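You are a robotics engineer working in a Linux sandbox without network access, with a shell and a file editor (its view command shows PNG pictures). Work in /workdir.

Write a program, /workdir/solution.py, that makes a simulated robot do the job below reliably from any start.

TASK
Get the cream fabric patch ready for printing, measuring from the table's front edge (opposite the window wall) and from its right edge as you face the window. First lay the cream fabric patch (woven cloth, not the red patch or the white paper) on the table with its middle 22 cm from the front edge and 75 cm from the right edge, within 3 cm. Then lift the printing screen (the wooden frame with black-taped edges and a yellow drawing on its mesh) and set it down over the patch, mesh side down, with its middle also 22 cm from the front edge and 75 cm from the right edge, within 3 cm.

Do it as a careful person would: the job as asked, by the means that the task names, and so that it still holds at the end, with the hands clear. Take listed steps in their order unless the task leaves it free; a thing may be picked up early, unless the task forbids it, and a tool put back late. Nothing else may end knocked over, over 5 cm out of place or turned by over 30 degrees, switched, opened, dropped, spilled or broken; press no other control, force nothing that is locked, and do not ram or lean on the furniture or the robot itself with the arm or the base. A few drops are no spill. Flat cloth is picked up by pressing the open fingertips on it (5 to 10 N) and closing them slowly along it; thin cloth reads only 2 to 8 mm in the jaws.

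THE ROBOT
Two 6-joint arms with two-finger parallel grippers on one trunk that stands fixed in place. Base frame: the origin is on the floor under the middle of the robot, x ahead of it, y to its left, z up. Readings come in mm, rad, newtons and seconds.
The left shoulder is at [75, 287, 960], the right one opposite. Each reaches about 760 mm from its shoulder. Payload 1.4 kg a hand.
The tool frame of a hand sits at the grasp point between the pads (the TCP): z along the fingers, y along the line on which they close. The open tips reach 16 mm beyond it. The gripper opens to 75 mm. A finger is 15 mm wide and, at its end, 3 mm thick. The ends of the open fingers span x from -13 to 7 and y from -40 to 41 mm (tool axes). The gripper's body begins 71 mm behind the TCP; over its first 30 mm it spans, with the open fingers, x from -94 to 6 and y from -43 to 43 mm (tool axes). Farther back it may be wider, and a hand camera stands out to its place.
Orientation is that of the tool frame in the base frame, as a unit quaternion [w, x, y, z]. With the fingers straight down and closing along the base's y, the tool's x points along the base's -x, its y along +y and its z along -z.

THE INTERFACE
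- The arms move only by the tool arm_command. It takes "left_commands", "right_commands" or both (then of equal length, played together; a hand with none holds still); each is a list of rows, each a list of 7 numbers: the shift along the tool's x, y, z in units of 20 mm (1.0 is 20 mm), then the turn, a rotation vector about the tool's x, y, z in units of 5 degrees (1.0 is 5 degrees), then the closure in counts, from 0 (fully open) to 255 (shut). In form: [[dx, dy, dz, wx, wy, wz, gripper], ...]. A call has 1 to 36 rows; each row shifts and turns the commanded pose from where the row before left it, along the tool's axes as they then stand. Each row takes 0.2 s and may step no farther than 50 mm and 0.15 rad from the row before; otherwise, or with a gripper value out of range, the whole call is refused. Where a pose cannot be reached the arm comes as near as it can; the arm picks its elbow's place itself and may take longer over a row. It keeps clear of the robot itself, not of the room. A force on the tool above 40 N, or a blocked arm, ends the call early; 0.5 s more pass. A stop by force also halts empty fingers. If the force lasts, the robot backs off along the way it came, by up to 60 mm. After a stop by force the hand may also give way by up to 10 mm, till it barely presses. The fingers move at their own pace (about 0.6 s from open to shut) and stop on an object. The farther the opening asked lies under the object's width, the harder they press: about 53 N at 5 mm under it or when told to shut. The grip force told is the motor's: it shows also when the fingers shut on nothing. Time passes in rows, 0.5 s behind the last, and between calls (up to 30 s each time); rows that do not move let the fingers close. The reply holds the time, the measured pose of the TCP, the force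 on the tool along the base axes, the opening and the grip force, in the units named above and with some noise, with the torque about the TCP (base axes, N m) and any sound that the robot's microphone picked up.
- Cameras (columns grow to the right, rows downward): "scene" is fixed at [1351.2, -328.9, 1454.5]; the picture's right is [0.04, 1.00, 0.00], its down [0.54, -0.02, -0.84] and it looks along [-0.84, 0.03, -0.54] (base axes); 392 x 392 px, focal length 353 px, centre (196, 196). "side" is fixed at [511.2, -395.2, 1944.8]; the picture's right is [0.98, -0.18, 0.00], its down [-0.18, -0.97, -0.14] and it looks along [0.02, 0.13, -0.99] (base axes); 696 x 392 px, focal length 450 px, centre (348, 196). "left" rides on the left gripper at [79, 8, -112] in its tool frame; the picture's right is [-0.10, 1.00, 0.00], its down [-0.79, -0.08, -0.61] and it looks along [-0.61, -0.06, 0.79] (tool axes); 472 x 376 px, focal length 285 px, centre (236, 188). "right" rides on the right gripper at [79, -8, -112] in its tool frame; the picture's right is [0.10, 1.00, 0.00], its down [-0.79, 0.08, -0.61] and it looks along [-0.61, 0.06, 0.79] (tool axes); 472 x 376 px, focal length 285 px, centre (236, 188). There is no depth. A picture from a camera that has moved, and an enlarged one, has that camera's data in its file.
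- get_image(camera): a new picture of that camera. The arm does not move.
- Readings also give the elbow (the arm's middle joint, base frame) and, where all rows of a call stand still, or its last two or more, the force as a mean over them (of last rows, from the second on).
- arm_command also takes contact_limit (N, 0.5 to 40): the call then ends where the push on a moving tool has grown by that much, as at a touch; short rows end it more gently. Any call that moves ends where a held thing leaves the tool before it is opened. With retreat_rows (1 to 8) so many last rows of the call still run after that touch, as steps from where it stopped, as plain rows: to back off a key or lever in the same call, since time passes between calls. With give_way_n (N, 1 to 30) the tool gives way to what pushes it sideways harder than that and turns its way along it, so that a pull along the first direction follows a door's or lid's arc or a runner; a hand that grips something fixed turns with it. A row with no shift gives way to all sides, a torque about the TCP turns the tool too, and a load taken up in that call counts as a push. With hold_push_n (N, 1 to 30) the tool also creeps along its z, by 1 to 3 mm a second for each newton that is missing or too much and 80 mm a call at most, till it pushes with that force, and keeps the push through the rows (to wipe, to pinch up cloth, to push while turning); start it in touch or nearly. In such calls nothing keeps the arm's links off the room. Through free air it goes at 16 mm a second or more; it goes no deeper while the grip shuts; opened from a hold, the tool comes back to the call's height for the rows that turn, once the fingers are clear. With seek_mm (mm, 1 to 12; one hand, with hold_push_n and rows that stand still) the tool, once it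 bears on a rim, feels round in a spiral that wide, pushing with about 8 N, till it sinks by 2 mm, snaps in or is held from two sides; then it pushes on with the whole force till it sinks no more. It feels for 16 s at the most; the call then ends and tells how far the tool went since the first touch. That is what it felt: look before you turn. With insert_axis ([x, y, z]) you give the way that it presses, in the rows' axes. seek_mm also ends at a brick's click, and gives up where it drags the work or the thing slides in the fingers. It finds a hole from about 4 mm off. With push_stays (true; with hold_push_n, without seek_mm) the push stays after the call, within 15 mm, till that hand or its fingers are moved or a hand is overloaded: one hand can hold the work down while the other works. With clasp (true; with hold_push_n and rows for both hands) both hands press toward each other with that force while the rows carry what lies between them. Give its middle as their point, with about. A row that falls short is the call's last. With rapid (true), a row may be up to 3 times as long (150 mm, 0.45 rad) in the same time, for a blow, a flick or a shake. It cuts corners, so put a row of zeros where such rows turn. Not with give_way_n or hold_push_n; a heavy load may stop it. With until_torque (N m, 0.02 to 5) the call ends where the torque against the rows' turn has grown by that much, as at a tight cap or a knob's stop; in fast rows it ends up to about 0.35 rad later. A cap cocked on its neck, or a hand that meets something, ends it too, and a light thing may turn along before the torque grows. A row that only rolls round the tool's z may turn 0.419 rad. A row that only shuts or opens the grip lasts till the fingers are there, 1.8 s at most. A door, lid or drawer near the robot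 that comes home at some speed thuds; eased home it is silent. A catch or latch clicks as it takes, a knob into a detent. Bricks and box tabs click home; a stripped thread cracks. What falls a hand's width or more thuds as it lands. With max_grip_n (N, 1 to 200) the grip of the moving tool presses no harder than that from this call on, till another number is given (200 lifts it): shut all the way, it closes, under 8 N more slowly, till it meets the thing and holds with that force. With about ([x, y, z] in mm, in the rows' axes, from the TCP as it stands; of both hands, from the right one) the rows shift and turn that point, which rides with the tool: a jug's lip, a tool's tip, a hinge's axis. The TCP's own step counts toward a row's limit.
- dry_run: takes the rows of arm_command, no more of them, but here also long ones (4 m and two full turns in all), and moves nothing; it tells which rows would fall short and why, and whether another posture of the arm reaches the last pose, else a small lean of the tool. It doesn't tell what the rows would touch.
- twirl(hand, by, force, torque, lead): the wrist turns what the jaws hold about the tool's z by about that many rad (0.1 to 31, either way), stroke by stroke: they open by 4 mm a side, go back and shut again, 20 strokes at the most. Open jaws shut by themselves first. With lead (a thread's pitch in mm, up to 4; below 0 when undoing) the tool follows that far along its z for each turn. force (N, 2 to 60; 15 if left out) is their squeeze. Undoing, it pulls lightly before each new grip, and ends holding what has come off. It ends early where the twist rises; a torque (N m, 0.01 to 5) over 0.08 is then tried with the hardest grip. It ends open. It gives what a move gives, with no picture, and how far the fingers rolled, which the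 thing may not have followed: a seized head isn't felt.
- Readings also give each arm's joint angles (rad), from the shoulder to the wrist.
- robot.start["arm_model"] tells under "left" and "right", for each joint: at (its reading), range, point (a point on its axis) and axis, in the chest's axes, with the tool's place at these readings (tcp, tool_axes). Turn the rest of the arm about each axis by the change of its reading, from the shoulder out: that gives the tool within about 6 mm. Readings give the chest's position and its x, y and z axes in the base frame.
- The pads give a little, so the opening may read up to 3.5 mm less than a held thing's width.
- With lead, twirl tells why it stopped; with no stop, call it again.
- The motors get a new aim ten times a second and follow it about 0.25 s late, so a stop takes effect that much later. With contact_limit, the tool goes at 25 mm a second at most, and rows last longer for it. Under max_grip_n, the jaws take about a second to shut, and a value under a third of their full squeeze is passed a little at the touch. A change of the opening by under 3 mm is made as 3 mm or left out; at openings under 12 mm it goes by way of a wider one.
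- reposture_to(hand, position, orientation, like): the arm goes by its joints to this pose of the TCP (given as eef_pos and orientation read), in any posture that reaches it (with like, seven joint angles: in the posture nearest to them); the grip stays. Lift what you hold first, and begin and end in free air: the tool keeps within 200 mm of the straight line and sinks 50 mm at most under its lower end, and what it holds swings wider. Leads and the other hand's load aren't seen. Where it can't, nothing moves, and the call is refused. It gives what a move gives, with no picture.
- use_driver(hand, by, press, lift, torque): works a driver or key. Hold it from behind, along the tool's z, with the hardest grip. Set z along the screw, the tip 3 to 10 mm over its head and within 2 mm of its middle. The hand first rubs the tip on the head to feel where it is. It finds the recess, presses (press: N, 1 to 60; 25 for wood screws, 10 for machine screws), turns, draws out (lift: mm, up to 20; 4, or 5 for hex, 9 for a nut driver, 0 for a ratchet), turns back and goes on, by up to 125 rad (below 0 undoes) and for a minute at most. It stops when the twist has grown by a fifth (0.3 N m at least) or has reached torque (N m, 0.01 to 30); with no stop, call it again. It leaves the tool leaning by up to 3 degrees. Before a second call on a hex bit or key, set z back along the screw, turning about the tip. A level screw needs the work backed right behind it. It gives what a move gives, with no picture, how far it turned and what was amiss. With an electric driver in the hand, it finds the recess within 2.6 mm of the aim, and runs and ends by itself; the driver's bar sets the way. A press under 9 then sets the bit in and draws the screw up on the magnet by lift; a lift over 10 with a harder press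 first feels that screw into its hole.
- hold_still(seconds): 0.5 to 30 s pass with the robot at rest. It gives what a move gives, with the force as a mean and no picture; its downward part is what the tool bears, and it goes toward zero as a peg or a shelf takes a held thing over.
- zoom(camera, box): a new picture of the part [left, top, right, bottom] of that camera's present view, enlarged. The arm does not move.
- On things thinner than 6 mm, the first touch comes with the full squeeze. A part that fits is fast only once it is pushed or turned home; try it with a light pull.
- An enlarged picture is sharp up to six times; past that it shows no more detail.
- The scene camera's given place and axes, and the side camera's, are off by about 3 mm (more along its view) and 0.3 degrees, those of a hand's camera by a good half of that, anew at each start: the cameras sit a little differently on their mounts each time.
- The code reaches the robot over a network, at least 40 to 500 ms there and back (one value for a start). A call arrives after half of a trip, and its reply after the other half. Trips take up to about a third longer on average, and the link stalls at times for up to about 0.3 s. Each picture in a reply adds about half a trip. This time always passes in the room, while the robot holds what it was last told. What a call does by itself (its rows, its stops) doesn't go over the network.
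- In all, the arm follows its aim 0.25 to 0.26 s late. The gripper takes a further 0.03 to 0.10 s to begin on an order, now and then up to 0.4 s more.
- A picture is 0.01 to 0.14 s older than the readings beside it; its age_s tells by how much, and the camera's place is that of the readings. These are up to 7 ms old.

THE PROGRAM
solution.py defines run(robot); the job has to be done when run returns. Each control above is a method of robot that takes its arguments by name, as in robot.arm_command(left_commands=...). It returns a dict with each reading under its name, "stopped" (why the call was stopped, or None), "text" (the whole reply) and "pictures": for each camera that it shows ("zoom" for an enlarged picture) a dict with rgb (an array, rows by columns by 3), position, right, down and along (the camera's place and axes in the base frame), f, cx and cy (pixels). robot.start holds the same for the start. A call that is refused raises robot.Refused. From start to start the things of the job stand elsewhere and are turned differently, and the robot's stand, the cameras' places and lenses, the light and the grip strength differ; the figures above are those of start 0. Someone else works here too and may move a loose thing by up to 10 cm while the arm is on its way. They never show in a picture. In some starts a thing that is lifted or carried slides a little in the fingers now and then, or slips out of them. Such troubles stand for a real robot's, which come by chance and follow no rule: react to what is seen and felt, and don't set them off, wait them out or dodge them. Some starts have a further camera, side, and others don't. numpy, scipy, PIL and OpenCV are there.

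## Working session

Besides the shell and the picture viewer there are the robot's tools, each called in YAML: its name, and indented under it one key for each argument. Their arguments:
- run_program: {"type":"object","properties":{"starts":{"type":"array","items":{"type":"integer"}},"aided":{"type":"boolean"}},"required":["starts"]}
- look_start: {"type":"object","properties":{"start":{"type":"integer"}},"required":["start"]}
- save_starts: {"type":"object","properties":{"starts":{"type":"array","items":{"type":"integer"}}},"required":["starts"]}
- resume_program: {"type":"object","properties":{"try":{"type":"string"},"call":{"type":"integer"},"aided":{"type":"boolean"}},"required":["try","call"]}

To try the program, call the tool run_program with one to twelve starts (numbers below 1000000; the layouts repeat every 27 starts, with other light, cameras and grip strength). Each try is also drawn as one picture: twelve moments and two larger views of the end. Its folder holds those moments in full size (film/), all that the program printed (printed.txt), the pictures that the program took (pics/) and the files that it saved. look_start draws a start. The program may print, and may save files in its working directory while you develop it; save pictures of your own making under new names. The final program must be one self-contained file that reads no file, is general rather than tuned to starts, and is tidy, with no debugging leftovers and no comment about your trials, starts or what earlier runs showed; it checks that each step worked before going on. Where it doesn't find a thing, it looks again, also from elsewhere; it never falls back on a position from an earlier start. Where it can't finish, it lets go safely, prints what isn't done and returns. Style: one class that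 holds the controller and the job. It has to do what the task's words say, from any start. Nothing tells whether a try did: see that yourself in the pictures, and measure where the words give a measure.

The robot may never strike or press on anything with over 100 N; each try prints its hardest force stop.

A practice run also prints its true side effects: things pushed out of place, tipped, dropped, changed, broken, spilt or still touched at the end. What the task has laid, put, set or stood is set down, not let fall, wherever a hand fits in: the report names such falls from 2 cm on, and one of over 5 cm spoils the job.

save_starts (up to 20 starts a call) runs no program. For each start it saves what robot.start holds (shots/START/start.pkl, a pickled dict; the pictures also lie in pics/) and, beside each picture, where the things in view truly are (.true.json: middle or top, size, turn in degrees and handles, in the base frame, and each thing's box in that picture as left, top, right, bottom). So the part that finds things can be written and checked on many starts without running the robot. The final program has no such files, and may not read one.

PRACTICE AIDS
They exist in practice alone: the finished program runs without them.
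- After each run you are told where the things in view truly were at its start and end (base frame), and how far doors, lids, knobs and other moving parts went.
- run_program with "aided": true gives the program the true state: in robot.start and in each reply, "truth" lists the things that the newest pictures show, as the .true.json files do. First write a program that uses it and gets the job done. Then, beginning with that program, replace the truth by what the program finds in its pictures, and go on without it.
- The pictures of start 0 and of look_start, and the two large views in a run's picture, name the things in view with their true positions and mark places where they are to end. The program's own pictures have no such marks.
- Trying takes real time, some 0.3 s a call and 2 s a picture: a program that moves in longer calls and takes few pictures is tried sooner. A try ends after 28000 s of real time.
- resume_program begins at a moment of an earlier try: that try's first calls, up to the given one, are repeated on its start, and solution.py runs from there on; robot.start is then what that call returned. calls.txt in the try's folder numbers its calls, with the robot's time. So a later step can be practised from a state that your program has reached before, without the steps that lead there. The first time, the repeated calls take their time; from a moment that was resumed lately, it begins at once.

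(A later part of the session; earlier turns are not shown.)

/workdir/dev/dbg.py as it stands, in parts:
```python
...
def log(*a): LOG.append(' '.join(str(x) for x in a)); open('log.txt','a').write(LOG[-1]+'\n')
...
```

```bash
cd /workdir; cat > dev/lg.sh <<'E'
#!/bin/bash
# lg.sh RUNDIR [grep -v pattern]
cat /workdir/runs/$1/log.txt | sed -E 's/ M=\[[^]]*\]//; s/ gf=[0-9.]+//; s/\[ +/[/g; s/ +/ /g; s/move<//; s/ \]/]/g' | uniq -f3
E
chmod +x dev/lg.sh; dev/lg.sh 012_start0 | sed -E 's/ screen \[618.0, -456.0.*//' | cut -c1-170
```

```text
find_screen: [615.3 -455.9 867.7] [0. 0. 0.1] err [-2.7 0.1 -0.3]
 #1 zoom scene patch [501.0, 171.0, 851.0] open 1.0 top 851.0 yaw -3
align_cameras: [614.8 -456. 865.8] [0. 0. 0.1] err [-3.2 -0. -2.2]
 #3 zoom scene patch [501.0, 171.0, 851.0] open 1.0 top 851.0 yaw -3
find_screen: [614.9 -455.9 865.9] [0. 0. 0.1] err [-3.1 0.1 -2.1]
find_patch: [498.6 168.4 848.8] [0. 0. -2.4] err [-2.4 -2.6 -2.2] area 1.01 by ['scene', 'side']
 #5[5.8] travel l p=[346.4 214.7 1008.4] dp=[-1. 0.9 0.6] dR=[-0.2 -0.3 0.1] F=[-5.1 1. -3.7] w=74.9 
 #6 get_image left patch [501.0, 171.0, 851.0] open 1.0 top 851.0 yaw -3
register: left m 1.00 skew [1.2 1.3 -5.2] d [1.4 -5.2 -0.5]
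 #7[9.6] travel r p=[390.1 -469.2 1081.8] dp=[-3.3 2.6 -1.] dR=[0.3 0.4 -0.2] F=[-3.4 2.7 -4.4] w=74.9 
 #8 get_image right patch [501.0, 171.0, 851.0] open 1.0 top 851.0 yaw -3
register: right m 0.99 skew [1.4 1.5 -2.6] d [2.8 -2. 8.6]
 #9 get_image scene patch [501.0, 171.0, 851.0] open 1.0 top 851.0 yaw -3
 edge left 180 [351. -144. 848.] 180.5
 edge right 180 None None
 edge scene 180 [349. -144. 848.] 180.25
 edge side 180 [349. -144. 848.] 180.0
 edge left 270 None None
 edge right 270 [571. -762. 848.] 270.0
 edge scene 270 [571. -764. 848.] 270.0
measure_goal: [568.1 -14.1 847.8] [0. 0. 0.2] err [-1.9 -2.1 -2.2]
 #11 zoom scene patch [501.0, 171.0, 851.0] open 1.0 top 851.0 yaw -3
find_patch: [498.8 168.4 848.8] [0. 0. -2.4] err [-2.2 -2.6 -2.2] area 1.00 by ['scene', 'side']
plan_on_patch: left tilt 35 off [0. -0. -0.] shift [69.2 -182.5 0.] of [69.2 -182.5 0.]
 #13[15.8] travel r p=[252.8 -300.4 1008.2] dp=[2.8 -0.4 0.4] dR=[-0. -0.5 0.2] F=[4.1 -0.9 2.] w=74.9 
 #14[18.0] travel l p=[396.8 230.7 996.8] dp=[0. -0.8 -1.] dR=[0.5 0.7 0.3] F=[0.2 -0.2 0.] w=74.9 
 #15 zoom scene patch [501.0, 171.0, 851.0] open 1.0 top 851.0 yaw -3
find_patch: [498.9 168.4 848.8] [0. 0. -2.4] err [-2.1 -2.6 -2.2] area 1.00 by ['scene', 'side']
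 #17 get_image left patch [501.0, 171.0, 851.0] open 1.0 top 851.0 yaw -3
register: left m 1.00 skew [4.6 -0. -3.2] d [4.6 1.1 7.9]
 #18[22.5] press_on_patch l p=[500.5 171. 909.7] dp=[-3. 1.5 0.9] dR=[0.2 0.3 -0.1] F=[-7. 1.5 -1.2] w=74.9 
 #19 zoom scene patch [501.0, 171.0, 851.0] open 1.0 top 851.0 yaw -3
find_patch: [498.8 168.5 848.8] [0. 0. -2.8] err [-2.2 -2.5 -2.2] area 1.00 by ['scene', 'side']
 #21[28.2] press l p=[507.3 169.6 872.8] dp=[15.2 -7.5 27.4] dR=[-2. -4.4 -0.5] F=[0.1 -0.8 6.9] w=74.9 
 #22[33.5] grip<carry_patch l p=[509.8 168.6 872.] dp=[17.7 -8.5 26.6] dR=[-2.2 -5.4 -0.6] F=[-1.1 -0.1 5.2] w=0.0 
 #23[34.6] press l p=[509.9 168.5 871.9] dp=[17.8 -8.6 27.4] dR=[-2.2 -5.4 -0.6] F=[-1.7 0.2 6.2] w=0.0 
 #24[38.4] grip<carry_patch l p=[514.4 171.9 873.6] dp=[22.3 -5.2 29.1] dR=[-1.6 -6.3 0.1] F=[-2.1 0.8 5.5] w=74.9 
 #25[40.7] rise l p=[511.6 172.1 913.9] dp=[-2.8 0.2 -8.9] dR=[0.2 0.9 0.1] F=[-0.2 0.9 -2.2] w=74.9 
 #26[41.8] rise l p=[510.2 172.3 915.4] dp=[-1.4 0.2 -7.4] dR=[0.1 0.5 0.] F=[4.1 -0.8 -2.3] w=74.9 
 #27[43.7] travel l p=[403.4 239.9 998.5] dp=[2.6 -0.2 0.7] dR=[0.1 -0.4 0.3] F=[4.6 -2.2 1.9] w=74.9 
carry_patch: False
 #28 zoom scene patch [513.0, 167.0, 851.0] open 1.0 top 862.0 yaw -5
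find_patch: [510.7 164.9 848.8] [0. 0. -4.7] err [-2.3 -2.1 -2.2] area 0.98 by ['scene', 'side']
plan_on_patch: left tilt 35 off [0. -0. -0.] shift [57.4 -179. 0.] of [57.4 -179. 0.]
 #30[47.1] travel l p=[406.8 228.9 997.7] dp=[-1.8 0.9 -0.1] dR=[-0.7 -0.2 0.3] F=[-5. 1.5 -3.3] w=74.9 
 #31 zoom scene patch [513.0, 167.0, 851.0] open 1.0 top 862.0 yaw -5
find_patch: [510.7 164.9 848.8] [0. 0. -4.7] err [-2.3 -2.1 -2.2] area 0.98 by ['scene', 'side']
 #33 get_image left patch [513.0, 167.0, 851.0] open 1.0 top 862.0 yaw -5
register: left m 0.94 skew [4.5 -0.2 -2.9] d [4.3 -0.1 8.4]
 #34[51.5] press_on_patch l p=[513. 167.6 911.4] dp=[-2.1 2.8 2.2] dR=[0.1 -0.2 0.1] F=[-7.3 2.5 -1.7] w=74.9 
 #35 zoom scene patch [513.0, 167.0, 851.0] open 1.0 top 862.0 yaw -5
find_patch: [510.4 164.8 848.8] [0. 0. -4.8] err [-2.6 -2.2 -2.2] area 0.98 by ['scene', 'side']
 #37[57.0] press l p=[517.8 165.5 872.9] dp=[14.1 -7. 27.1] dR=[-1.6 -4.5 -0.2] F=[0. 0.3 6.1] w=74.9 
 #38[63.2] grip<carry_patch l p=[519.7 165.4 872.4] dp=[16. -7.1 26.6] dR=[-2. -5.2 -0.2] F=[-0.6 0.2 5.7] w=2.0 
 #39[66.3] carry_patch l p=[511.9 166.5 898.1] dp=[-3.2 1.7 -7.8] dR=[0.1 0.8 0.] F=[-0.1 1.2 -1.8] w=2.0 
 #40[70.5] carry_patch l p=[572.9 -13.1 912.6] dp=[0.4 1.1 6.7] dR=[-0.5 -0.5 -0.3] F=[-10.3 7. -1.9] w=2.0 
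 #41[74.0] press l p=[574.1 -14.8 873.8] dp=[13. -8.4 29.2] dR=[-2.7 -4.1 -0.3] F=[5.5 -2.8 5.8] w=2.0 
 #42[77.8] grip<carry_patch l p=[577.3 -12.9 874.3] dp=[16.2 -6.5 29.7] dR=[-2.7 -4.9 0.4] F=[1.7 -0.1 4.6] w=74.5 
 #43[80.1] rise l p=[575.1 -11.3 911.6] dp=[-2.2 1.6 -11.2] dR=[0.4 1.1 0.3] F=[-1.3 0.9 -1.9] w=74.5 
 #44[81.2] rise l p=[573. -9.3 914.7] dp=[-2.1 2. -8.1] dR=[0.5 0.7 0.1] F=[0.6 -0.7 -0.9] w=74.5 
 #45[83.1] travel l p=[467.7 57.1 997.4] dp=[1.4 -2.7 -0.4] dR=[0. -0.2 0.2] F=[4.5 -4.5 2.2] w=74.5 
carry_patch: True
 #46 zoom scene patch [577.0, -14.0, 851.0] open 1.0 top 863.0 yaw -9
find_patch: [575.4 -15.7 848.8] [0. 0. -9.] err [-1.6 -1.7 -2.2] area 0.95 by ['scene', 'side']
 #48 zoom scene patch [577.0, -14.0, 851.0] open 1.0 top 863.0 yaw -9
find_screen: [614.9 -455.9 866.1] [0. 0. 0.1] err [-3.1 0.1 -1.9]
plan_screen: tilt 10 stop [568.1 -22.1 865.8]
 #50[89.5] travel l p=[251.1 297.7 1008.3] dp=[1.1 -2.3 0.5] dR=[-0.2 -0.4 0.1] F=[4.2 -1.7 1.6] w=74.5 
 #51[93.0] travel r p=[418.6 -433.8 966.1] dp=[-1.1 1.3 1.] dR=[-0.1 -0.2 0.1] F=[-7.2 3.9 -3.8] w=74.9 
 #52[94.5] take_screen r p=[473.5 -454.8 916.9] dp=[-2.4 1.4 1.8] dR=[-0. 0.1 -0.] F=[-7.4 3.3 -2.1] w=74.9 
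 #53 zoom scene patch [577.0, -14.0, 851.0] open 1.0 top 863.0 yaw -9
find_screen: [614.9 -455.9 865.8] [0. 0. 0.1] err [-3.1 0.1 -2.2]
 #55 get_image right patch [577.0, -14.0, 851.0] open 1.0 top 863.0 yaw -9
register: right m 0.84 skew [6.7 2.3 -2.7] d [-1.8 -0.2 -0.4]
 #56[100.3] press r p=[478.3 -458.5 869.6] dp=[1.9 -0.4 18.8] dR=[-0.4 -0.7 -0.3] F=[1.5 0.3 7.2] w=74.9 
 #57[101.5] press r p=[478.1 -458.6 870.] dp=[1.7 -0.5 14.4] dR=[-0.4 -0.7 -0.3] F=[0.9 0. 5.8] w=74.9 
 #58[102.8] take_screen r p=[477.8 -457. 870.9] dp=[1.5 -0.8 4.9] dR=[-0.3 -0.5 -0.1] F=[0.7 0.2 1.6] w=74.9 
 #59[105.0] grip<take_screen r p=[478.5 -457.4 870.4] dp=[2.2 -1.2 4.4] dR=[-0.2 -0.7 -0.1] F=[-2.2 1.1 1.3] w=28.5 
 #60[106.4] take_screen r p=[479.3 -458. 871.] dp=[0.8 -0.6 0.6] dR=[-0.1 -0.2 -0.] F=[3.4 -1.4 0.5] w=28.5 
 #61[107.5] take_screen r p=[479. -457.5 870.7] dp=[-0.3 0.5 -0.3] dR=[-0.1 0.1 0.] F=[-4.2 1.6 -1.] w=28.5 
take_screen: True
 #62 zoom scene patch [577.0, -14.0, 851.0] open 1.0 top 863.0 yaw -9 screen [617.0, -456.0, 859.0] yaw 0.0 tilt 0 z [850.0, 868.0]
watch_screen: [614. -456.1 865.8] [-0. -0. 0.2] err [-3. -0.1 -2.2] ok=True
 #64[110.3] settle r p=[474.5 -457.6 875.6] dp=[-4.5 0.4 -13.6] dR=[0.1 2.6 -0.2] F=[0.7 1.1 -2.7] w=28.5 
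 #65[112.5] settle r p=[465.8 -453.9 891.2] dp=[-17.5 4. -23.4] dR=[1.1 5.8 -0.4] F=[0.3 0. -6.3] w=28.5 
 #66[114.2] settle r p=[476.9 -457.1 900.8] dp=[-19.3 4.4 -23.5] dR=[1.4 6.3 -0.5] F=[-2.2 1.6 -5.6] w=28.5 
 #67 zoom scene patch [577.0, -14.0, 851.0] open 1.0 top 863.0 yaw -9 screen [613.0, -455.0, 888.0] yaw 0.0 tilt 1 z [876.0, 901.0]
 #68 zoom side patch [577.0, -14.0, 851.0] open 1.0 top 863.0 yaw -9 screen [613.0, -455.0, 889.0] yaw 0.0 tilt 1 z [876.0, 901.0]
watch_screen: [610.2 -455.2 895.2] [0.4 -0.7 0.2] err [-2.8 -0.2 -2.8] ok=True
 #69[117.1] settle r p=[440.9 -457.9 908.4] dp=[-15.2 4.9 -18.] dR=[1.4 5.7 -0.7] F=[5.6 -2.1 -2.5] w=28.5 
 #70[125.2] settle r p=[434.5 -42.7 909.2] dp=[-15.6 -13.6 -11.8] dR=[-0.3 4.4 0.2] F=[-10.5 -9.8 -6.3] w=28.5 
 #71[126.3] settle r p=[435.2 -31.1 909.5] dp=[-14.9 -2. -11.5] dR=[-0.3 4.2 0.2] F=[-6.4 -5.1 -6.4] w=28.5 
 #72[127.4] settle r p=[435.2 -23.8 904.] dp=[-14.6 -1.6 -10.4] dR=[-0.8 4.3 0.3] F=[5. 1.5 -1.3] w=28.5 
 #73 zoom scene patch [577.0, -14.0, 851.0] open 1.0 top 863.0 yaw -9 screen [574.0, -33.0, 893.0] yaw 0.0 tilt 3 z [871.0, 915.0]
watch_screen: [571. -31. 896.9] [-2.6 -0.1 -0.] err [-3. 2. -5.1] ok=True
 #75[130.4] settle r p=[433.5 -17.8 884.8] dp=[-13.4 -3.5 -14.2] dR=[-1.4 4.8 0.2] F=[2.9 2.1 -1.5] w=28.5 
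 #76[131.5] settle r p=[431.4 -16.7 874.9] dp=[-14.3 -4.3 -20.9] dR=[-1.7 5.1 0.] F=[8.4 6.1 -2.8] w=28.5 
 #77 zoom scene patch [577.0, -14.0, 851.0] open 1.0 top 853.0 yaw -9 screen [570.0, -26.0, 861.0] yaw 0.0 tilt 1 z [851.0, 872.0]
watch_screen: [567.3 -24.1 865.2] [0.1 0.6 0.1] err [-2.7 1.9 -4.8] ok=True
 #79[133.9] settle r p=[431.5 -15.7 876.3] dp=[-14.8 -5. -22.6] dR=[-1.5 5.3 -0.2] F=[4. 3.1 -3.1] w=28.5 
 #80[137.7] carry_screen r p=[433.1 -11.9 874.5] dp=[1. 3.1 4.5] dR=[0.1 -0.6 -0.3] F=[-8.6 -6.2 -2.6] w=28.5 
 #81 zoom scene patch [577.0, -14.0, 851.0] open 1.0 top 852.0 yaw -9 screen [572.0, -19.0, 861.0] yaw 0.0 tilt 0 z [850.0, 871.0]
watch_screen: [567.4 -18.1 865.8] [0. -0. 0.] err [-4.6 0.9 -4.2] ok=True
carry_screen: 
 #83[141.0] grip<release r p=[432.5 -12.5 873.8] dp=[0.4 2.5 3.8] dR=[-0. -0.5 -0.3] F=[0.8 1. 0.9] w=74.9 
 #84[142.9] rise r p=[432.4 -12. 927.] dp=[-0.1 0.5 4.2] dR=[0.1 -0.3 0.1] F=[-3.1 -2.2 -1.] w=74.9 
 #85 zoom scene patch [577.0, -14.0, 850.0] open 1.0 top 850.0 yaw -9 screen [571.0, -19.0, 860.0] yaw 0.0 tilt 0 z [851.0, 869.0]
find_screen: [568.9 -17.8 863.8] [0. 0. 0.2] err [-2.1 1.2 -5.2]
 #87[148.1] travel r p=[251.5 -297.6 1009.8] dp=[1.5 2.4 2.] dR=[-0. -0. 0.5] F=[-0.5 0.2 1.1] w=74.9 
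 #88 get_image scene patch [577.0, -14.0, 850.0] open 1.0 top 850.0 yaw -9 screen [571.0, -19.0, 860.0] yaw 0.0 tilt 0 z [851.0, 869.0]
```

```bash
cd /workdir; dev/lg.sh 012_start7 | sed -E 's/ screen \[.*//' | sed -n '18,75p' | cut -c1-170; dev/lg.sh 012_start6 | tail -8 | cut -c1-170
```

```text
 edge left 271 None None
 edge right 271 [631. -707. 847.] 270.25
 edge scene 271 [631. -709. 847.] 270.0
 edge side 271 [631. -707. 847.] 269.5
measure_goal: [618.1 42.5 846.8] [0. 0. 1.] err [-1.9 4.5 -3.2]
 #11 zoom scene patch [551.0, 221.0, 851.0] open 1.0 top 851.0 yaw -3
find_patch: [552.2 224.6 847.8] [0. 0. -2.4] err [1.2 3.6 -3.2] area 1.00 by ['scene', 'side']
plan_on_patch: left tilt 35 off [-13.6 6.3 0.] shift [65.9 -182.1 0.] of [65.9 -182.1 0.]
 #13[13.2] travel r p=[254.7 -300.8 1007.6] dp=[4.6 -0.9 0.8] dR=[0.1 -0.2 0.2] F=[3.2 -1. 2.1] w=75.1 
 #14[15.3] travel l p=[444.1 274.2 995.8] dp=[0.8 -0.7 -1.] dR=[0.1 0.7 0.3] F=[6.8 -1.8 3.] w=75.1 
 #15 zoom scene patch [551.0, 221.0, 851.0] open 1.0 top 851.0 yaw -3
find_patch: [552.1 224.6 847.8] [0. 0. -2.5] err [1.1 3.6 -3.2] area 1.00 by ['scene', 'side']
 #17 get_image left patch [551.0, 221.0, 851.0] open 1.0 top 851.0 yaw -3
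register: left m 1.00 skew [0.6 -6.8 -1.1] d [4.4 -4.9 -10.4]
 #18[19.1] press_on_patch l p=[536.7 228. 889.2] dp=[-6.2 2. -0.1] dR=[-0.1 0.7 -0.1] F=[-6. 1.5 -1.7] w=75.1 
 #19 zoom scene patch [551.0, 221.0, 851.0] open 1.0 top 851.0 yaw -3
find_patch: [551.4 226. 847.8] [0. 0. -3.2] err [0.4 5. -3.2] area 1.01 by ['scene', 'side']
 #21[24.0] press l p=[552.5 226.7 853.1] dp=[19.2 -4.8 27.1] dR=[-1.6 -5. -0.3] F=[1.2 -0.2 6.3] w=75.1 
 #22[44.0] grip<carry_patch l p=[554.7 227.2 852.8] dp=[21.4 -4.3 26.8] dR=[-1.3 -5.5 -0.4] F=[-1.2 0.3 4.7] w=2.3 
 #23[46.9] carry_patch l p=[539.6 228.3 877.1] dp=[-3.3 2.3 -9.] dR=[0.2 1.1 -0.1] F=[-1.8 0.5 -3.9] w=2.3 
 #24[50.9] carry_patch l p=[596.2 68.7 882.1] dp=[-12.6 24.7 -4.] dR=[0.6 1.4 -0.2] F=[0.5 0.7 -0.9] w=2.3 ["left hand out of reach, approached as far as the arm can: row
 #25[54.2] press l p=[608.1 62.5 861.1] dp=[21.5 -11.6 36.3] dR=[-2.8 -6.5 -0.1] F=[-11.5 6.2 3.] w=2.3 
 #26[55.4] press l p=[603.8 64.9 855.2] dp=[17.2 -9.2 22.4] dR=[-1.9 -4.7 -0.] F=[-11.3 5.2 0.7] w=2.3 
 #27[56.5] press l p=[604.4 64.4 854.6] dp=[17.8 -9.7 27.7] dR=[-2. -5. -0.] F=[-2.2 1.2 4.] w=2.3 
 #28[60.1] grip<carry_patch l p=[608.5 61.3 855.4] dp=[21.9 -12.8 28.5] dR=[-2.9 -6.2 0.1] F=[1.8 -0.4 4.1] w=74.8 
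 #29[62.8] rise l p=[613.2 57.8 917.7] dp=[4.7 -3.5 -4.1] dR=[-0.2 -1. 0.] F=[8.1 -3.6 0.3] w=75.1 
 #30[64.5] travel l p=[503.1 113. 991.8] dp=[4.4 -6.3 -5.] dR=[-0.8 -1.6 0.4] F=[5.2 -2.5 -0.4] w=75.1 
carry_patch: True
 #31 zoom scene patch [609.0, 56.0, 860.0] open 0.57 top 881.0 yaw -24
 #34[72.0] travel l p=[253.3 292.7 1000.7] dp=[3.2 -7.4 -6.1] dR=[-0.9 -2.2 0.6] F=[2.8 -1.6 3.4] w=75.1 
 #35 get_image scene patch [609.0, 56.0, 860.0] open 0.57 top 881.0 yaw -24
 #37[75.3] travel l p=[366.8 295.8 1074.7] dp=[-5.8 -4.3 -7.1] dR=[-0.8 -0.7 0.3] F=[1. 0.8 1.] w=75.1 
 #38 get_image left patch [609.0, 56.0, 860.0] open 0.57 top 881.0 yaw -24
 #39[80.5] travel l p=[253. 295.3 999.8] dp=[2.9 -4.8 -7.] dR=[-0.5 -2. 0.3] F=[3.6 -0.3 2.6] w=75.1 
 #40[82.5] travel r p=[372.3 -301.6 1079.4] dp=[-0.3 -1.7 -2.4] dR=[-0.2 0.4 0.2] F=[3.1 -1.7 2.5] w=75.1 
 #41 get_image right patch [609.0, 56.0, 860.0] open 0.57 top 881.0 yaw -24
find_patch: [637.4 119.9 847.8] [0. 0. -23.] err [28.4 63.9 -12.2] area 0.86 by ['right']
plan_on_patch: left tilt 35 off [-13.6 6.3 0.] shift [-19.4 -77.4 0.] of [-19.4 -77.4 0.]
 #42[87.1] travel r p=[252.4 -299.7 1007.1] dp=[2.3 0.2 0.3] dR=[0.2 -0. -0.2] F=[3.9 1.1 3.2] w=75.1 
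 #43[89.7] travel l p=[525.8 169.4 996.9] dp=[-2.7 -0.8 0.1] dR=[-0.5 -1.2 1.] F=[-8.1 2.1 -3.4] w=75.1 
 #44 zoom scene patch [609.0, 56.0, 860.0] open 0.57 top 881.0 yaw -24
find_patch: [312. -114.3 847.8] [0. 0. -86.8] err [-297. -170.3 -12.2] area 1.02 by ['scene', 'side']
carry_patch: False
 #46 zoom scene patch [609.0, 56.0, 860.0] open 0.57 top 881.0 yaw -24
find_patch: [638.4 79.7 847.8] [0. 0. -19.9] err [29.4 23.7 -12.2] area 1.02 by ['scene', 'side']
plan_on_patch: left tilt 35 off [-18.7 7.1 0.] shift [-20.3 -37.1 0.] of [-20.3 -37.1 0.]
 #48[93.9] travel l p=[527. 116.8 997.9] dp=[0.7 -5.6 1.1] dR=[-0.9 -1.5 -0.2] F=[-8.2 3.6 -3.4] w=75.1 
 #49 zoom scene patch [609.0, 56.0, 860.0] open 0.57 top 881.0 yaw -24
 #52[101.5] travel l p=[253.8 294.8 998.6] dp=[3.7 -5.3 -8.2] dR=[-0.2 -2.1 0.2] F=[4.8 0.4 2.5] w=75.1 
 #53 get_image scene patch [609.0, 56.0, 860.0] open 0.57 top 881.0 yaw -24
 #55[104.7] travel l p=[367.6 296.2 1072.8] dp=[-5. -3.9 -9.] dR=[-0.7 -0.7 0.4] F=[-4.4 -0.7 -4.3] w=75.1 
 #56 get_image left patch [609.0, 56.0, 860.0] open 0.57 top 881.0 yaw -24
 #57[109.7] travel l p=[256.1 295.1 999.8] dp=[6. -5. -7.] dR=[-0.5 -1.8 0.1] F=[3.9 1.4 2.9] w=75.1 
 #58[111.5] travel r p=[370.7 -299.3 1081.2] dp=[-1.9 0.6 -0.6] dR=[-0. 0.2 0.1] F=[-5.9 -0.4 -5.] w=75.1 
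 #59 get_image right patch [609.0, 56.0, 860.0] open 0.57 top 881.0 yaw -24
find_patch: [639. 119.3 847.8] [0. 0. -23.2] err [30. 63.3 -12.2] area 0.86 by ['right']
slide_patch: 
 #60 zoom scene patch [609.0, 56.0, 860.0] open 0.57 top 881.0 yaw -24
 #19 zoom scene patch [551.0, 121.0, 851.0] open 1.0 top 851.0 yaw -3 screen [682.0, -440.0, 859.0] yaw 0.0 tilt 0 z [850.0, 868.0]
find_patch: [779.5 -160. 854.3] [0. 0. -40.] err [228.5 -281. 3.3] area 0.99 by ['left']
carry_patch: False
 #22 zoom scene patch [551.0, 121.0, 851.0] open 1.0 top 851.0 yaw -3 screen [682.0, -440.0, 859.0] yaw 0.0 tilt 0 z [850.0, 868.0]
find_patch: [780.1 -160.4 854.3] [0. 0. -40.1] err [229.1 -281.4 3.3] area 1.00 by ['left']
plan_on_patch: None
FAILED the patch lies out of reach
 #25 get_image scene patch [551.0, 121.0, 851.0] open 1.0 top 851.0 yaw -3 screen [682.0, -440.0, 859.0] yaw 0.0 tilt 0 z [850.0, 868.0]
```

```bash
cd /workdir; ls; ls src dev; wc -l src/*; cat src/a_geo.py
```

```text
__pycache__
dev
pics
runs
shots
solution.py
src
start0
dev:
dbg.py
e1.py
e2.py
e3.py
e4.py
e5.py
e6.py
edges.pkl
geo.py
kin.py
lg.sh
lib0.py
main.py
mk.sh
mont.py
pm.py
t1.py
t10.py
t11.py
t12.py
t13.py
t14.py
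t2.py
t3.py
t4.py
t5.py
t6.py
t7.pkl
t7.py
t8.py
t9.pkl
t9.py
v
vis.py

src:
a_geo.py
b_ctl.py
c_job.py
  378 src/a_geo.py
  322 src/b_ctl.py
  232 src/c_job.py
  932 total
"""Lay the cream patch at its place on the table and set the printing screen down over it.

Lengths are in mm and angles in degrees. A pose is a pair (position, rotation matrix) in the
base frame. The pose of a flat thing is that of the middle of its top, x along its first size.
"""
import cv2
import numpy as np
from scipy import ndimage
from scipy.spatial.transform import Rotation

FROM_FRONT, FROM_RIGHT = 220, 750
USUAL_TABLE_HEIGHT = 850          # only where the search begins; the pictures refine it

PATCH_SIZE = np.array([218.0, 170.0])
SCREEN_SIZE = np.array([308.0, 406.0])
SCREEN_WOOD = np.array([291.0, 394.5])   # the pale part of its top, inside the black tape
SCREEN_HEIGHT, BAR_WIDTH = 18, 30

FINGERTIP = 17                    # height of the TCP when the tips touch the table
CARRY_CLOTH = 50                  # height of the TCP while it carries the patch
CARRY_SCREEN = 30                 # room under the carried screen
BESIDE = 330                      # from the place to the middle of the screen waiting next to it
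LOAD_FLEX = 3                     # how far the screen's weight bends the hand, unseen by the joints

HANDS = ("left", "right")
OPEN, SHUT = 0, 255
UP = np.array([0.0, 0.0, 1.0])
ON_TABLE = (30, 30, 0.01, 0.001, 0.001, 10)   # play of a lying thing: mm x3, degrees x3
IN_HAND = (10, 10, 3, 2, 3, 4)                # play of the held screen


# ---------------------------------------------------------------- geometry

def turn(*vector):
    return Rotation.from_rotvec(vector, degrees=True).as_matrix()


def turn_vector(rotation):
    return Rotation.from_matrix(rotation).as_rotvec(degrees=True)


def heading_of(rotation):
    return np.degrees(np.arctan2(rotation[1, 0], rotation[0, 0]))


def hand_rotation(heading, tilt):
    """Fingers down and tilted toward the heading, closing level and across it."""
    return turn(0, 0, heading) @ turn(0, -tilt, 0) @ np.diag([-1.0, 1.0, -1.0])


def shifted(pose, shift):
    return pose[0] + shift, pose[1]


def direction(heading):
    return turn(0, 0, heading)[:, 0]


def bearing(start, end):
    return np.degrees(np.arctan2(end[1] - start[1], end[0] - start[0]))


def at_height(point, height):
    return np.array([point[0], point[1], float(height)])


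def gap(a, b):
    """Distance over the table."""
    return float(np.linalg.norm((a - b)[:2]))


def corners(pose, size):
    signs = np.array([[1, 1, 0], [-1, 1, 0], [-1, -1, 0], [1, -1, 0]])
    return pose[0] + (signs * [*size, 0] / 2) @ pose[1].T


def screen_body(pose):
    top = corners(pose, SCREEN_SIZE)
    return np.vstack([top, top - SCREEN_HEIGHT * pose[1][:, 2]])


def handle(pose):
    """The middle of the top of the screen's near bar."""
    return pose[0] - pose[1][:, 0] * (SCREEN_SIZE[0] - BAR_WIDTH) / 2


def area(outline):
    return cv2.contourArea(outline[:, :2].astype(np.float32))


def overlap(outline_a, outline_b):
    a, b = (cv2.convexHull(o[:, :2].astype(np.float32)) for o in (outline_a, outline_b))
    return cv2.intersectConvexConvex(a, b)[0] > 0


def rectangle(size, margin):
    """Points along a rectangle's sides, short of its corners, and their outward normals."""
    points, normals = [], []
    for axis in (0, 1):
        half = size[1 - axis] / 2 - margin
        along = np.linspace(-half, half, int(half / 4) + 1)
        for normal in (np.eye(3)[axis], -np.eye(3)[axis]):
            points.append(normal * size[axis] / 2 + along[:, None] * np.eye(3)[1 - axis])
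            normals.append(np.tile(normal, (len(along), 1)))
    return np.vstack(points), np.vstack(normals)


def outline_shape(outline, pose):
    """The patch's shape, stretched so that its corners are those of the outline."""
    plain = corners((np.zeros(3), np.eye(3)), PATCH_SIZE)[:, :2]
    local = ((outline - pose[0]) @ pose[1])[:, :2]
    warp = cv2.getPerspectiveTransform(plain.astype(np.float32), local.astype(np.float32))
    points = cv2.perspectiveTransform(PATCH_SHAPE[0][None, :, :2], warp)[0]
    return np.c_[points, np.zeros(len(points))], PATCH_SHAPE[1]


def cloth_depth(rotation):
    """How far under the cloth to command the fingertips for 5 to 10 N: a stretched arm is softer."""
    return 14 + 25 * np.linalg.norm(rotation[:2, 2])


def other(hand):
    return HANDS[hand == "left"]


def level_grid(xs, ys, height):
    x, y = np.meshgrid(xs, ys, indexing="ij")
    return np.stack([x, y, np.full(x.shape, float(height))], -1)


PATCH_SHAPE = rectangle(PATCH_SIZE, 8)
SCREEN_SHAPE = rectangle(SCREEN_WOOD, 42)


# ---------------------------------------------------------------- pictures

def project(view, points):
    ray = points - view["position"]
    depth = np.maximum(ray @ view["along"], 1e-3)
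    return np.stack([view["cx"] + view["f"] * (ray @ view["right"]) / depth,
                     view["cy"] + view["f"] * (ray @ view["down"]) / depth], -1)


def sample(view, points, layer="pale"):
    """The picture's values at points of the room; nan where they are not seen."""
    pixel = project(view, points) - 0.5
    return ndimage.map_coordinates(view[layer], [pixel[..., 1], pixel[..., 0]],
                                   order=1, cval=np.nan)


def hidden_behind(view, bodies):
    """A copy of the view, blind where convex bodies (points, radius) stand."""
    mask = np.zeros(view["pale"].shape, np.uint8)
    angles = np.linspace(0, 2 * np.pi, 12, endpoint=False)
    circle = np.c_[np.cos(angles), np.sin(angles)]
    for points, radius in bodies:
        depth = (points - view["position"]) @ view["along"]
        if depth.min() > 10:
            rim = project(view, points)[:, None] + (view["f"] * radius / depth)[:, None, None] * circle
            hull = cv2.convexHull(np.clip(rim.reshape(-1, 2), -5000, 5000).astype(np.int32))
            cv2.fillConvexPoly(mask, hull, 1)
    return dict(view, pale=np.where(mask, np.nan, view["pale"]))


def pixel_size(view, points, normals):
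    """How many mm one pixel spans across level lines with these normals."""
    here = project(view, points)
    across = project(view, points + normals) - here
    along = project(view, points + np.cross(UP, normals)) - here
    area = np.abs(across[..., 0] * along[..., 1] - across[..., 1] * along[..., 0])
    return np.clip(np.linalg.norm(along, axis=-1) / np.maximum(area, 1e-6), 0.2, 30)


def search(views, shape, height, count):
    """The level poses at which a pale shape best matches the edges in the views."""
    cell = 5.0
    grid = level_grid(np.arange(100, 1150, cell), np.arange(-1000, 900, cell), height)
    slope, seen = np.zeros((2, *grid.shape[:2])), np.zeros(grid.shape[:2])
    for view in views:
        step = np.array(np.gradient(ndimage.gaussian_filter(sample(view, grid), 1.0, truncate=2)))
        slope += np.nan_to_num(step / (np.hypot(*step) + 0.06))
        seen += np.isfinite(step.sum(0))
    layers = np.array([*(slope / np.maximum(seen, 1)), seen > 0], np.float32)
    points, normals = shape
    radius = int(np.linalg.norm(points, axis=1).max() / cell) + 2
    headings, scores = range(-88, 90, 4), []
    for heading in headings:
        rotation = turn(0, 0, heading)
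        cells = tuple(np.round((points @ rotation.T)[:, :2] / cell + radius).astype(int).T)
        sums = []
        for layer, weights in zip(layers, [*(-normals @ rotation.T).T[:2], 1]):
            kernel = np.zeros((2 * radius + 1,) * 2, np.float32)
            np.add.at(kernel, cells, weights)
            sums.append(cv2.filter2D(layer, -1, kernel, borderType=cv2.BORDER_CONSTANT))
        scores.append(2 * (sums[0] + sums[1]) / (sums[2] + len(points)))
    best, which = np.max(scores, 0), np.argmax(scores, 0)
    found = []
    for _ in range(count):
        peak = np.unravel_index(best.argmax(), best.shape)
        found.append((float(best[peak]), (grid[peak].copy(), turn(0, 0, headings[which[peak]]))))
        best[np.linalg.norm(grid - grid[peak], axis=-1) < 50] = -1
    return found


def trace(view, points, normals, reach):
    """Along each normal: where pale turns to dark, how strongly (nan if unseen), the pixel size."""
    size = pixel_size(view, points, normals)
    spread = np.linspace(-1, 1, 41)
    offsets = spread * np.maximum(reach, 2.5 * size)[:, None]
    width = np.maximum(size, offsets[:, 1] - offsets[:, 0])[:, None]
    along = np.cross(UP, normals)[:, None]

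    def profile(offset):
        line = points[:, None] + offset[..., None] * normals[:, None]
        return np.mean([sample(view, line + side * along) for side in (-2.5, 0, 2.5)], 0)

    drop = profile(offsets - width) - profile(offsets + width)
    seen = np.isfinite(drop[:, 12:29]).all(1)
    drop = np.nan_to_num(drop)
    peak = np.arange(len(points)), (drop * (1 - 0.3 * spread ** 2)).argmax(1)
    near = np.abs(offsets - offsets[peak][:, None]) <= 1.5 * width
    weights = np.maximum(drop - 0.6 * drop[peak][:, None], 0) * near + 1e-9
    return (weights * offsets).sum(1) / weights.sum(1), np.where(seen, drop[peak], np.nan), size


def robust_solve(design, values, noise, reach, play, used=0):
    """Least squares that disregards strays and keeps used + answer within about play."""
    answer, play = np.zeros(design.shape[1]), np.asarray(play, float)
    for soft in reach / np.array([1, 2, 4, 4, 4]):
        stray = (values - design @ answer) / np.maximum(soft, 1.5 * noise)
        weights = 1 / (2 * noise * (1 + stray ** 2)) ** 2
        answer = np.linalg.solve(design.T @ (design * weights[:, None]) + np.diag(play ** -2),
                                 design.T @ (weights * values) - used / play ** 2)
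    return answer


def fit(views, shape, pose, play, pivot=None):
    """Move a pose, within its play about the pivot, till the shape lies on the seen edges.

    Returns the pose and the match: the share of the seen outline that agrees with the shape.
    """
    position, rotation = pose
    pivot = position if pivot is None else pivot
    used = np.zeros(6)
    for reach in (20, 12, 8, 6, 6):
        points, normals = position + shape[0] @ rotation.T, shape[1] @ rotation.T
        design, values, noise, seen = [], [], [], 0
        for view in views:
            offset, contrast, size = trace(view, points, normals, reach)
            ray, clear = points - view["position"], contrast > 0.1
            way = normals - np.outer((ray * normals).sum(1) / (ray @ rotation[:, 2]), rotation[:, 2])
            design.append(np.c_[way, np.radians(np.cross(points - pivot, way))][clear])
            values.append(offset[clear])
            noise.append(np.hypot(size / 2, 1)[clear])
            seen += np.isfinite(contrast).sum()
        design, values, noise = map(np.concatenate, (design, values, noise))
        step = robust_solve(design, values, noise, reach, play, used)
        position = pivot + step[:3] + turn(*step[3:]) @ (position - pivot)
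        rotation, pivot, used = turn(*step[3:]) @ rotation, pivot + step[:3], used + step
    agreeing = np.sum(np.abs(values - design @ step) < np.maximum(4, 2 * noise))
    return (position, rotation), agreeing / max(seen, 0.25 * len(points))


def traced_shape(views, shape, pose):
    """The shape with its points moved onto the real, slightly wavy outline, where that is seen."""
    points, normals = shape
    total, weight = np.zeros(len(points)), np.full(len(points), 1e-3)
    for view in views:
        offset, contrast, size = trace(view, pose[0] + points @ pose[1].T, normals @ pose[1].T, 6)
        trust = ((contrast > 0.1) & (np.abs(offset) < 7)) / (1 + size ** 2)
        total, weight = total + trust * offset, weight + trust
    return points + (total / weight)[:, None] * normals, normals


def swing_onto(view, shape, pose, pivot):
    """The pose, turned about the pivot by the few degrees that lay the shape on the picture."""
    slope = np.array(np.gradient(ndimage.gaussian_filter(view["pale"], 3, truncate=2)))
    slope /= np.hypot(*slope) + 0.03
    view = dict(view, slope_down=slope[0], slope_right=slope[1])
    angles = np.arange(-9, 9.1, 1.5)
    vectors = np.stack(np.meshgrid(angles, angles, angles), -1).reshape(-1, 3)
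    turns = Rotation.from_rotvec(vectors, degrees=True).as_matrix()
    points = pivot + np.einsum("kij,nj->kni", turns, pose[0] + shape[0] @ pose[1].T - pivot)
    along = np.einsum("kij,nj->kni", turns, np.cross(UP, shape[1] @ pose[1].T))
    along = project(view, points + along) - project(view, points)
    along /= np.linalg.norm(along, axis=-1, keepdims=True) + 1e-9
    votes = (sample(view, points, "slope_right") * along[..., 1]
             - sample(view, points, "slope_down") * along[..., 0])
    scores = 2 * np.nansum(votes, 1) / (np.isfinite(votes).sum(1) + len(shape[0]))
    best = turns[np.argmax(scores - 0.0005 * (vectors ** 2).sum(1))]
    return pivot + best @ (pose[0] - pivot), best @ pose[1]


def moved_view(view, seen, true):
    """The view from where its camera must be, if a thing seen at one pose truly has the other."""
    rotation = true[1] @ seen[1].T
    axes = {key: rotation @ view[key] for key in ("right", "down", "along")}
    return dict(view, position=true[0] + rotation @ (view["position"] - seen[0]), **axes)


def evenly_pale(views, pose, size):
    """The share of a rectangle's seen inside that is about as pale as its palest part."""
    inside = level_grid(*(np.linspace(-s / 2 + 15, s / 2 - 15, 16) for s in size), 0)
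    values = [sample(view, pose[0] + inside @ pose[1].T) for view in views]
    values = [v[np.isfinite(v)] for v in values if np.isfinite(v).sum() > 20]
    return np.mean(np.concatenate([v > np.percentile(v, 90) - 0.35 for v in values])) if values else 0


def yellow_inside(views, pose):
    """Whether the middle of a frame shows a drawing that is yellower than the mesh round it."""
    spots = pose[0] + level_grid(*[np.arange(-80, 81, 4.0)] * 2, -SCREEN_HEIGHT) @ pose[1].T
    for view in views:
        rgb = view["rgb"].astype(np.float32) + 20
        yellow = sample(dict(view, yellow=1 - rgb[..., 2] / rgb[..., 1] + 0 * view["pale"]), spots, "yellow")
        yellow = yellow[np.isfinite(yellow)]
        if len(yellow) > 100 and np.percentile(yellow, 97) - np.median(yellow) > 0.04:
            return True
    return False


def cloth_corners(views, pose):
    """The corners of the patch, each side fitted by itself, and the share of the outline that fits."""
    points, normals = PATCH_SHAPE
    lines, agreeing, seen = [], 0, 0
    for normal in np.array([[1.0, 0, 0], [0, 1, 0], [-1, 0, 0], [0, -1, 0]]):
        side, tangent = points[normals @ normal > 0.5], np.cross(UP, normal)
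        design, line = np.c_[np.ones(len(side)), side @ tangent], np.zeros(2)
        outward = np.tile(pose[1] @ normal, (len(side), 1))
        for reach in (30, 15, 8):
            here = pose[0] + (side + np.outer(design @ line, normal)) @ pose[1].T
            offset, contrast, size = np.hstack([trace(view, here, outward, reach) for view in views])
            clear, rows = contrast > 0.1, np.tile(design, (len(views), 1))
            step = robust_solve(rows[clear], offset[clear], np.hypot(size / 2, 1)[clear],
                                reach, (20, 0.2), line)
            line += step
        agreeing += np.sum(clear & (np.abs(offset - rows @ step) < np.maximum(6, size)))
        seen += np.isfinite(contrast).sum()
        lines.append([*(normal - line[1] * tangent)[:2], side[0] @ normal + line[0]])
    pairs = np.stack([lines, np.roll(lines, -1, 0)], 1)
    meeting = np.linalg.solve(pairs[..., :2], pairs[..., 2:])[..., 0]
    return pose[0] + meeting @ pose[1][:, :2].T, agreeing / max(seen, 1)


def first_edge(view, origin, heading, span, depth):
    """Distance to the first long straight edge across a heading, and the heading square to it."""
    normal, tangent, _ = turn(0, 0, heading).T
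    distances, pieces = np.arange(0, depth, 2.0), np.arange(*span, 32.0)
    grid = (origin + distances[:, None, None, None] * normal
            + (pieces[:, None] + np.arange(-14, 15, 4))[..., None] * tangent)
    size = np.clip(pixel_size(view, grid[:, :, 4:5], normal), 1.5, 10)[..., None]
    rises = np.diff([sample(view, grid + k * size * normal).mean(-1)
                     for k in (-3.6, -1.2, 1.2, 3.6)], axis=0)
    steps = rises[1] - (rises[0] + rises[2]) / 2
    slants = np.arange(-2, 2.1, 0.25)
    rows = (distances[:, None] - np.tan(np.radians(slants))[:, None, None] * pieces) / 2
    lines = ndimage.map_coordinates(steps * (steps * rises[1] > 0),
                                    np.broadcast_arrays(rows, np.arange(len(pieces))),
                                    order=0, cval=np.nan)
    lines = np.sqrt(np.maximum(lines[..., 1:] * lines[..., :-1], 0))   # neighbours must agree
    quality = np.nansum(lines ** 2 / (lines ** 2 + 0.05 ** 2), -1) / (np.isfinite(lines).sum(-1) + 2)
    hits = np.flatnonzero(quality.max(0) > 0.45)
    if not len(hits):
        return None
    strength = np.nansum(np.sqrt(lines), -1) * (quality > 0.45)
    slant, distance = np.unravel_index(strength[:, :hits[0] + 10].argmax(), (len(slants), min(hits[0] + 10, len(distances))))
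    return distances[distance], heading + slants[slant]


def agreed_edge(views, *where):
    """The edge on which most views agree, and how many do. Lines on the floor lie farther out."""
    edges = np.array([edge for edge in (first_edge(view, *where) for view in views) if edge])
    if not len(edges):
        return None, 0
    edges = edges[np.argsort(edges[:, 0])]
    alike = np.abs(edges[:, :1] - edges[:, 0]) < 18
    group = edges[alike[alike.sum(1).argmax()]]
    return np.median(group, 0), len(group)
```

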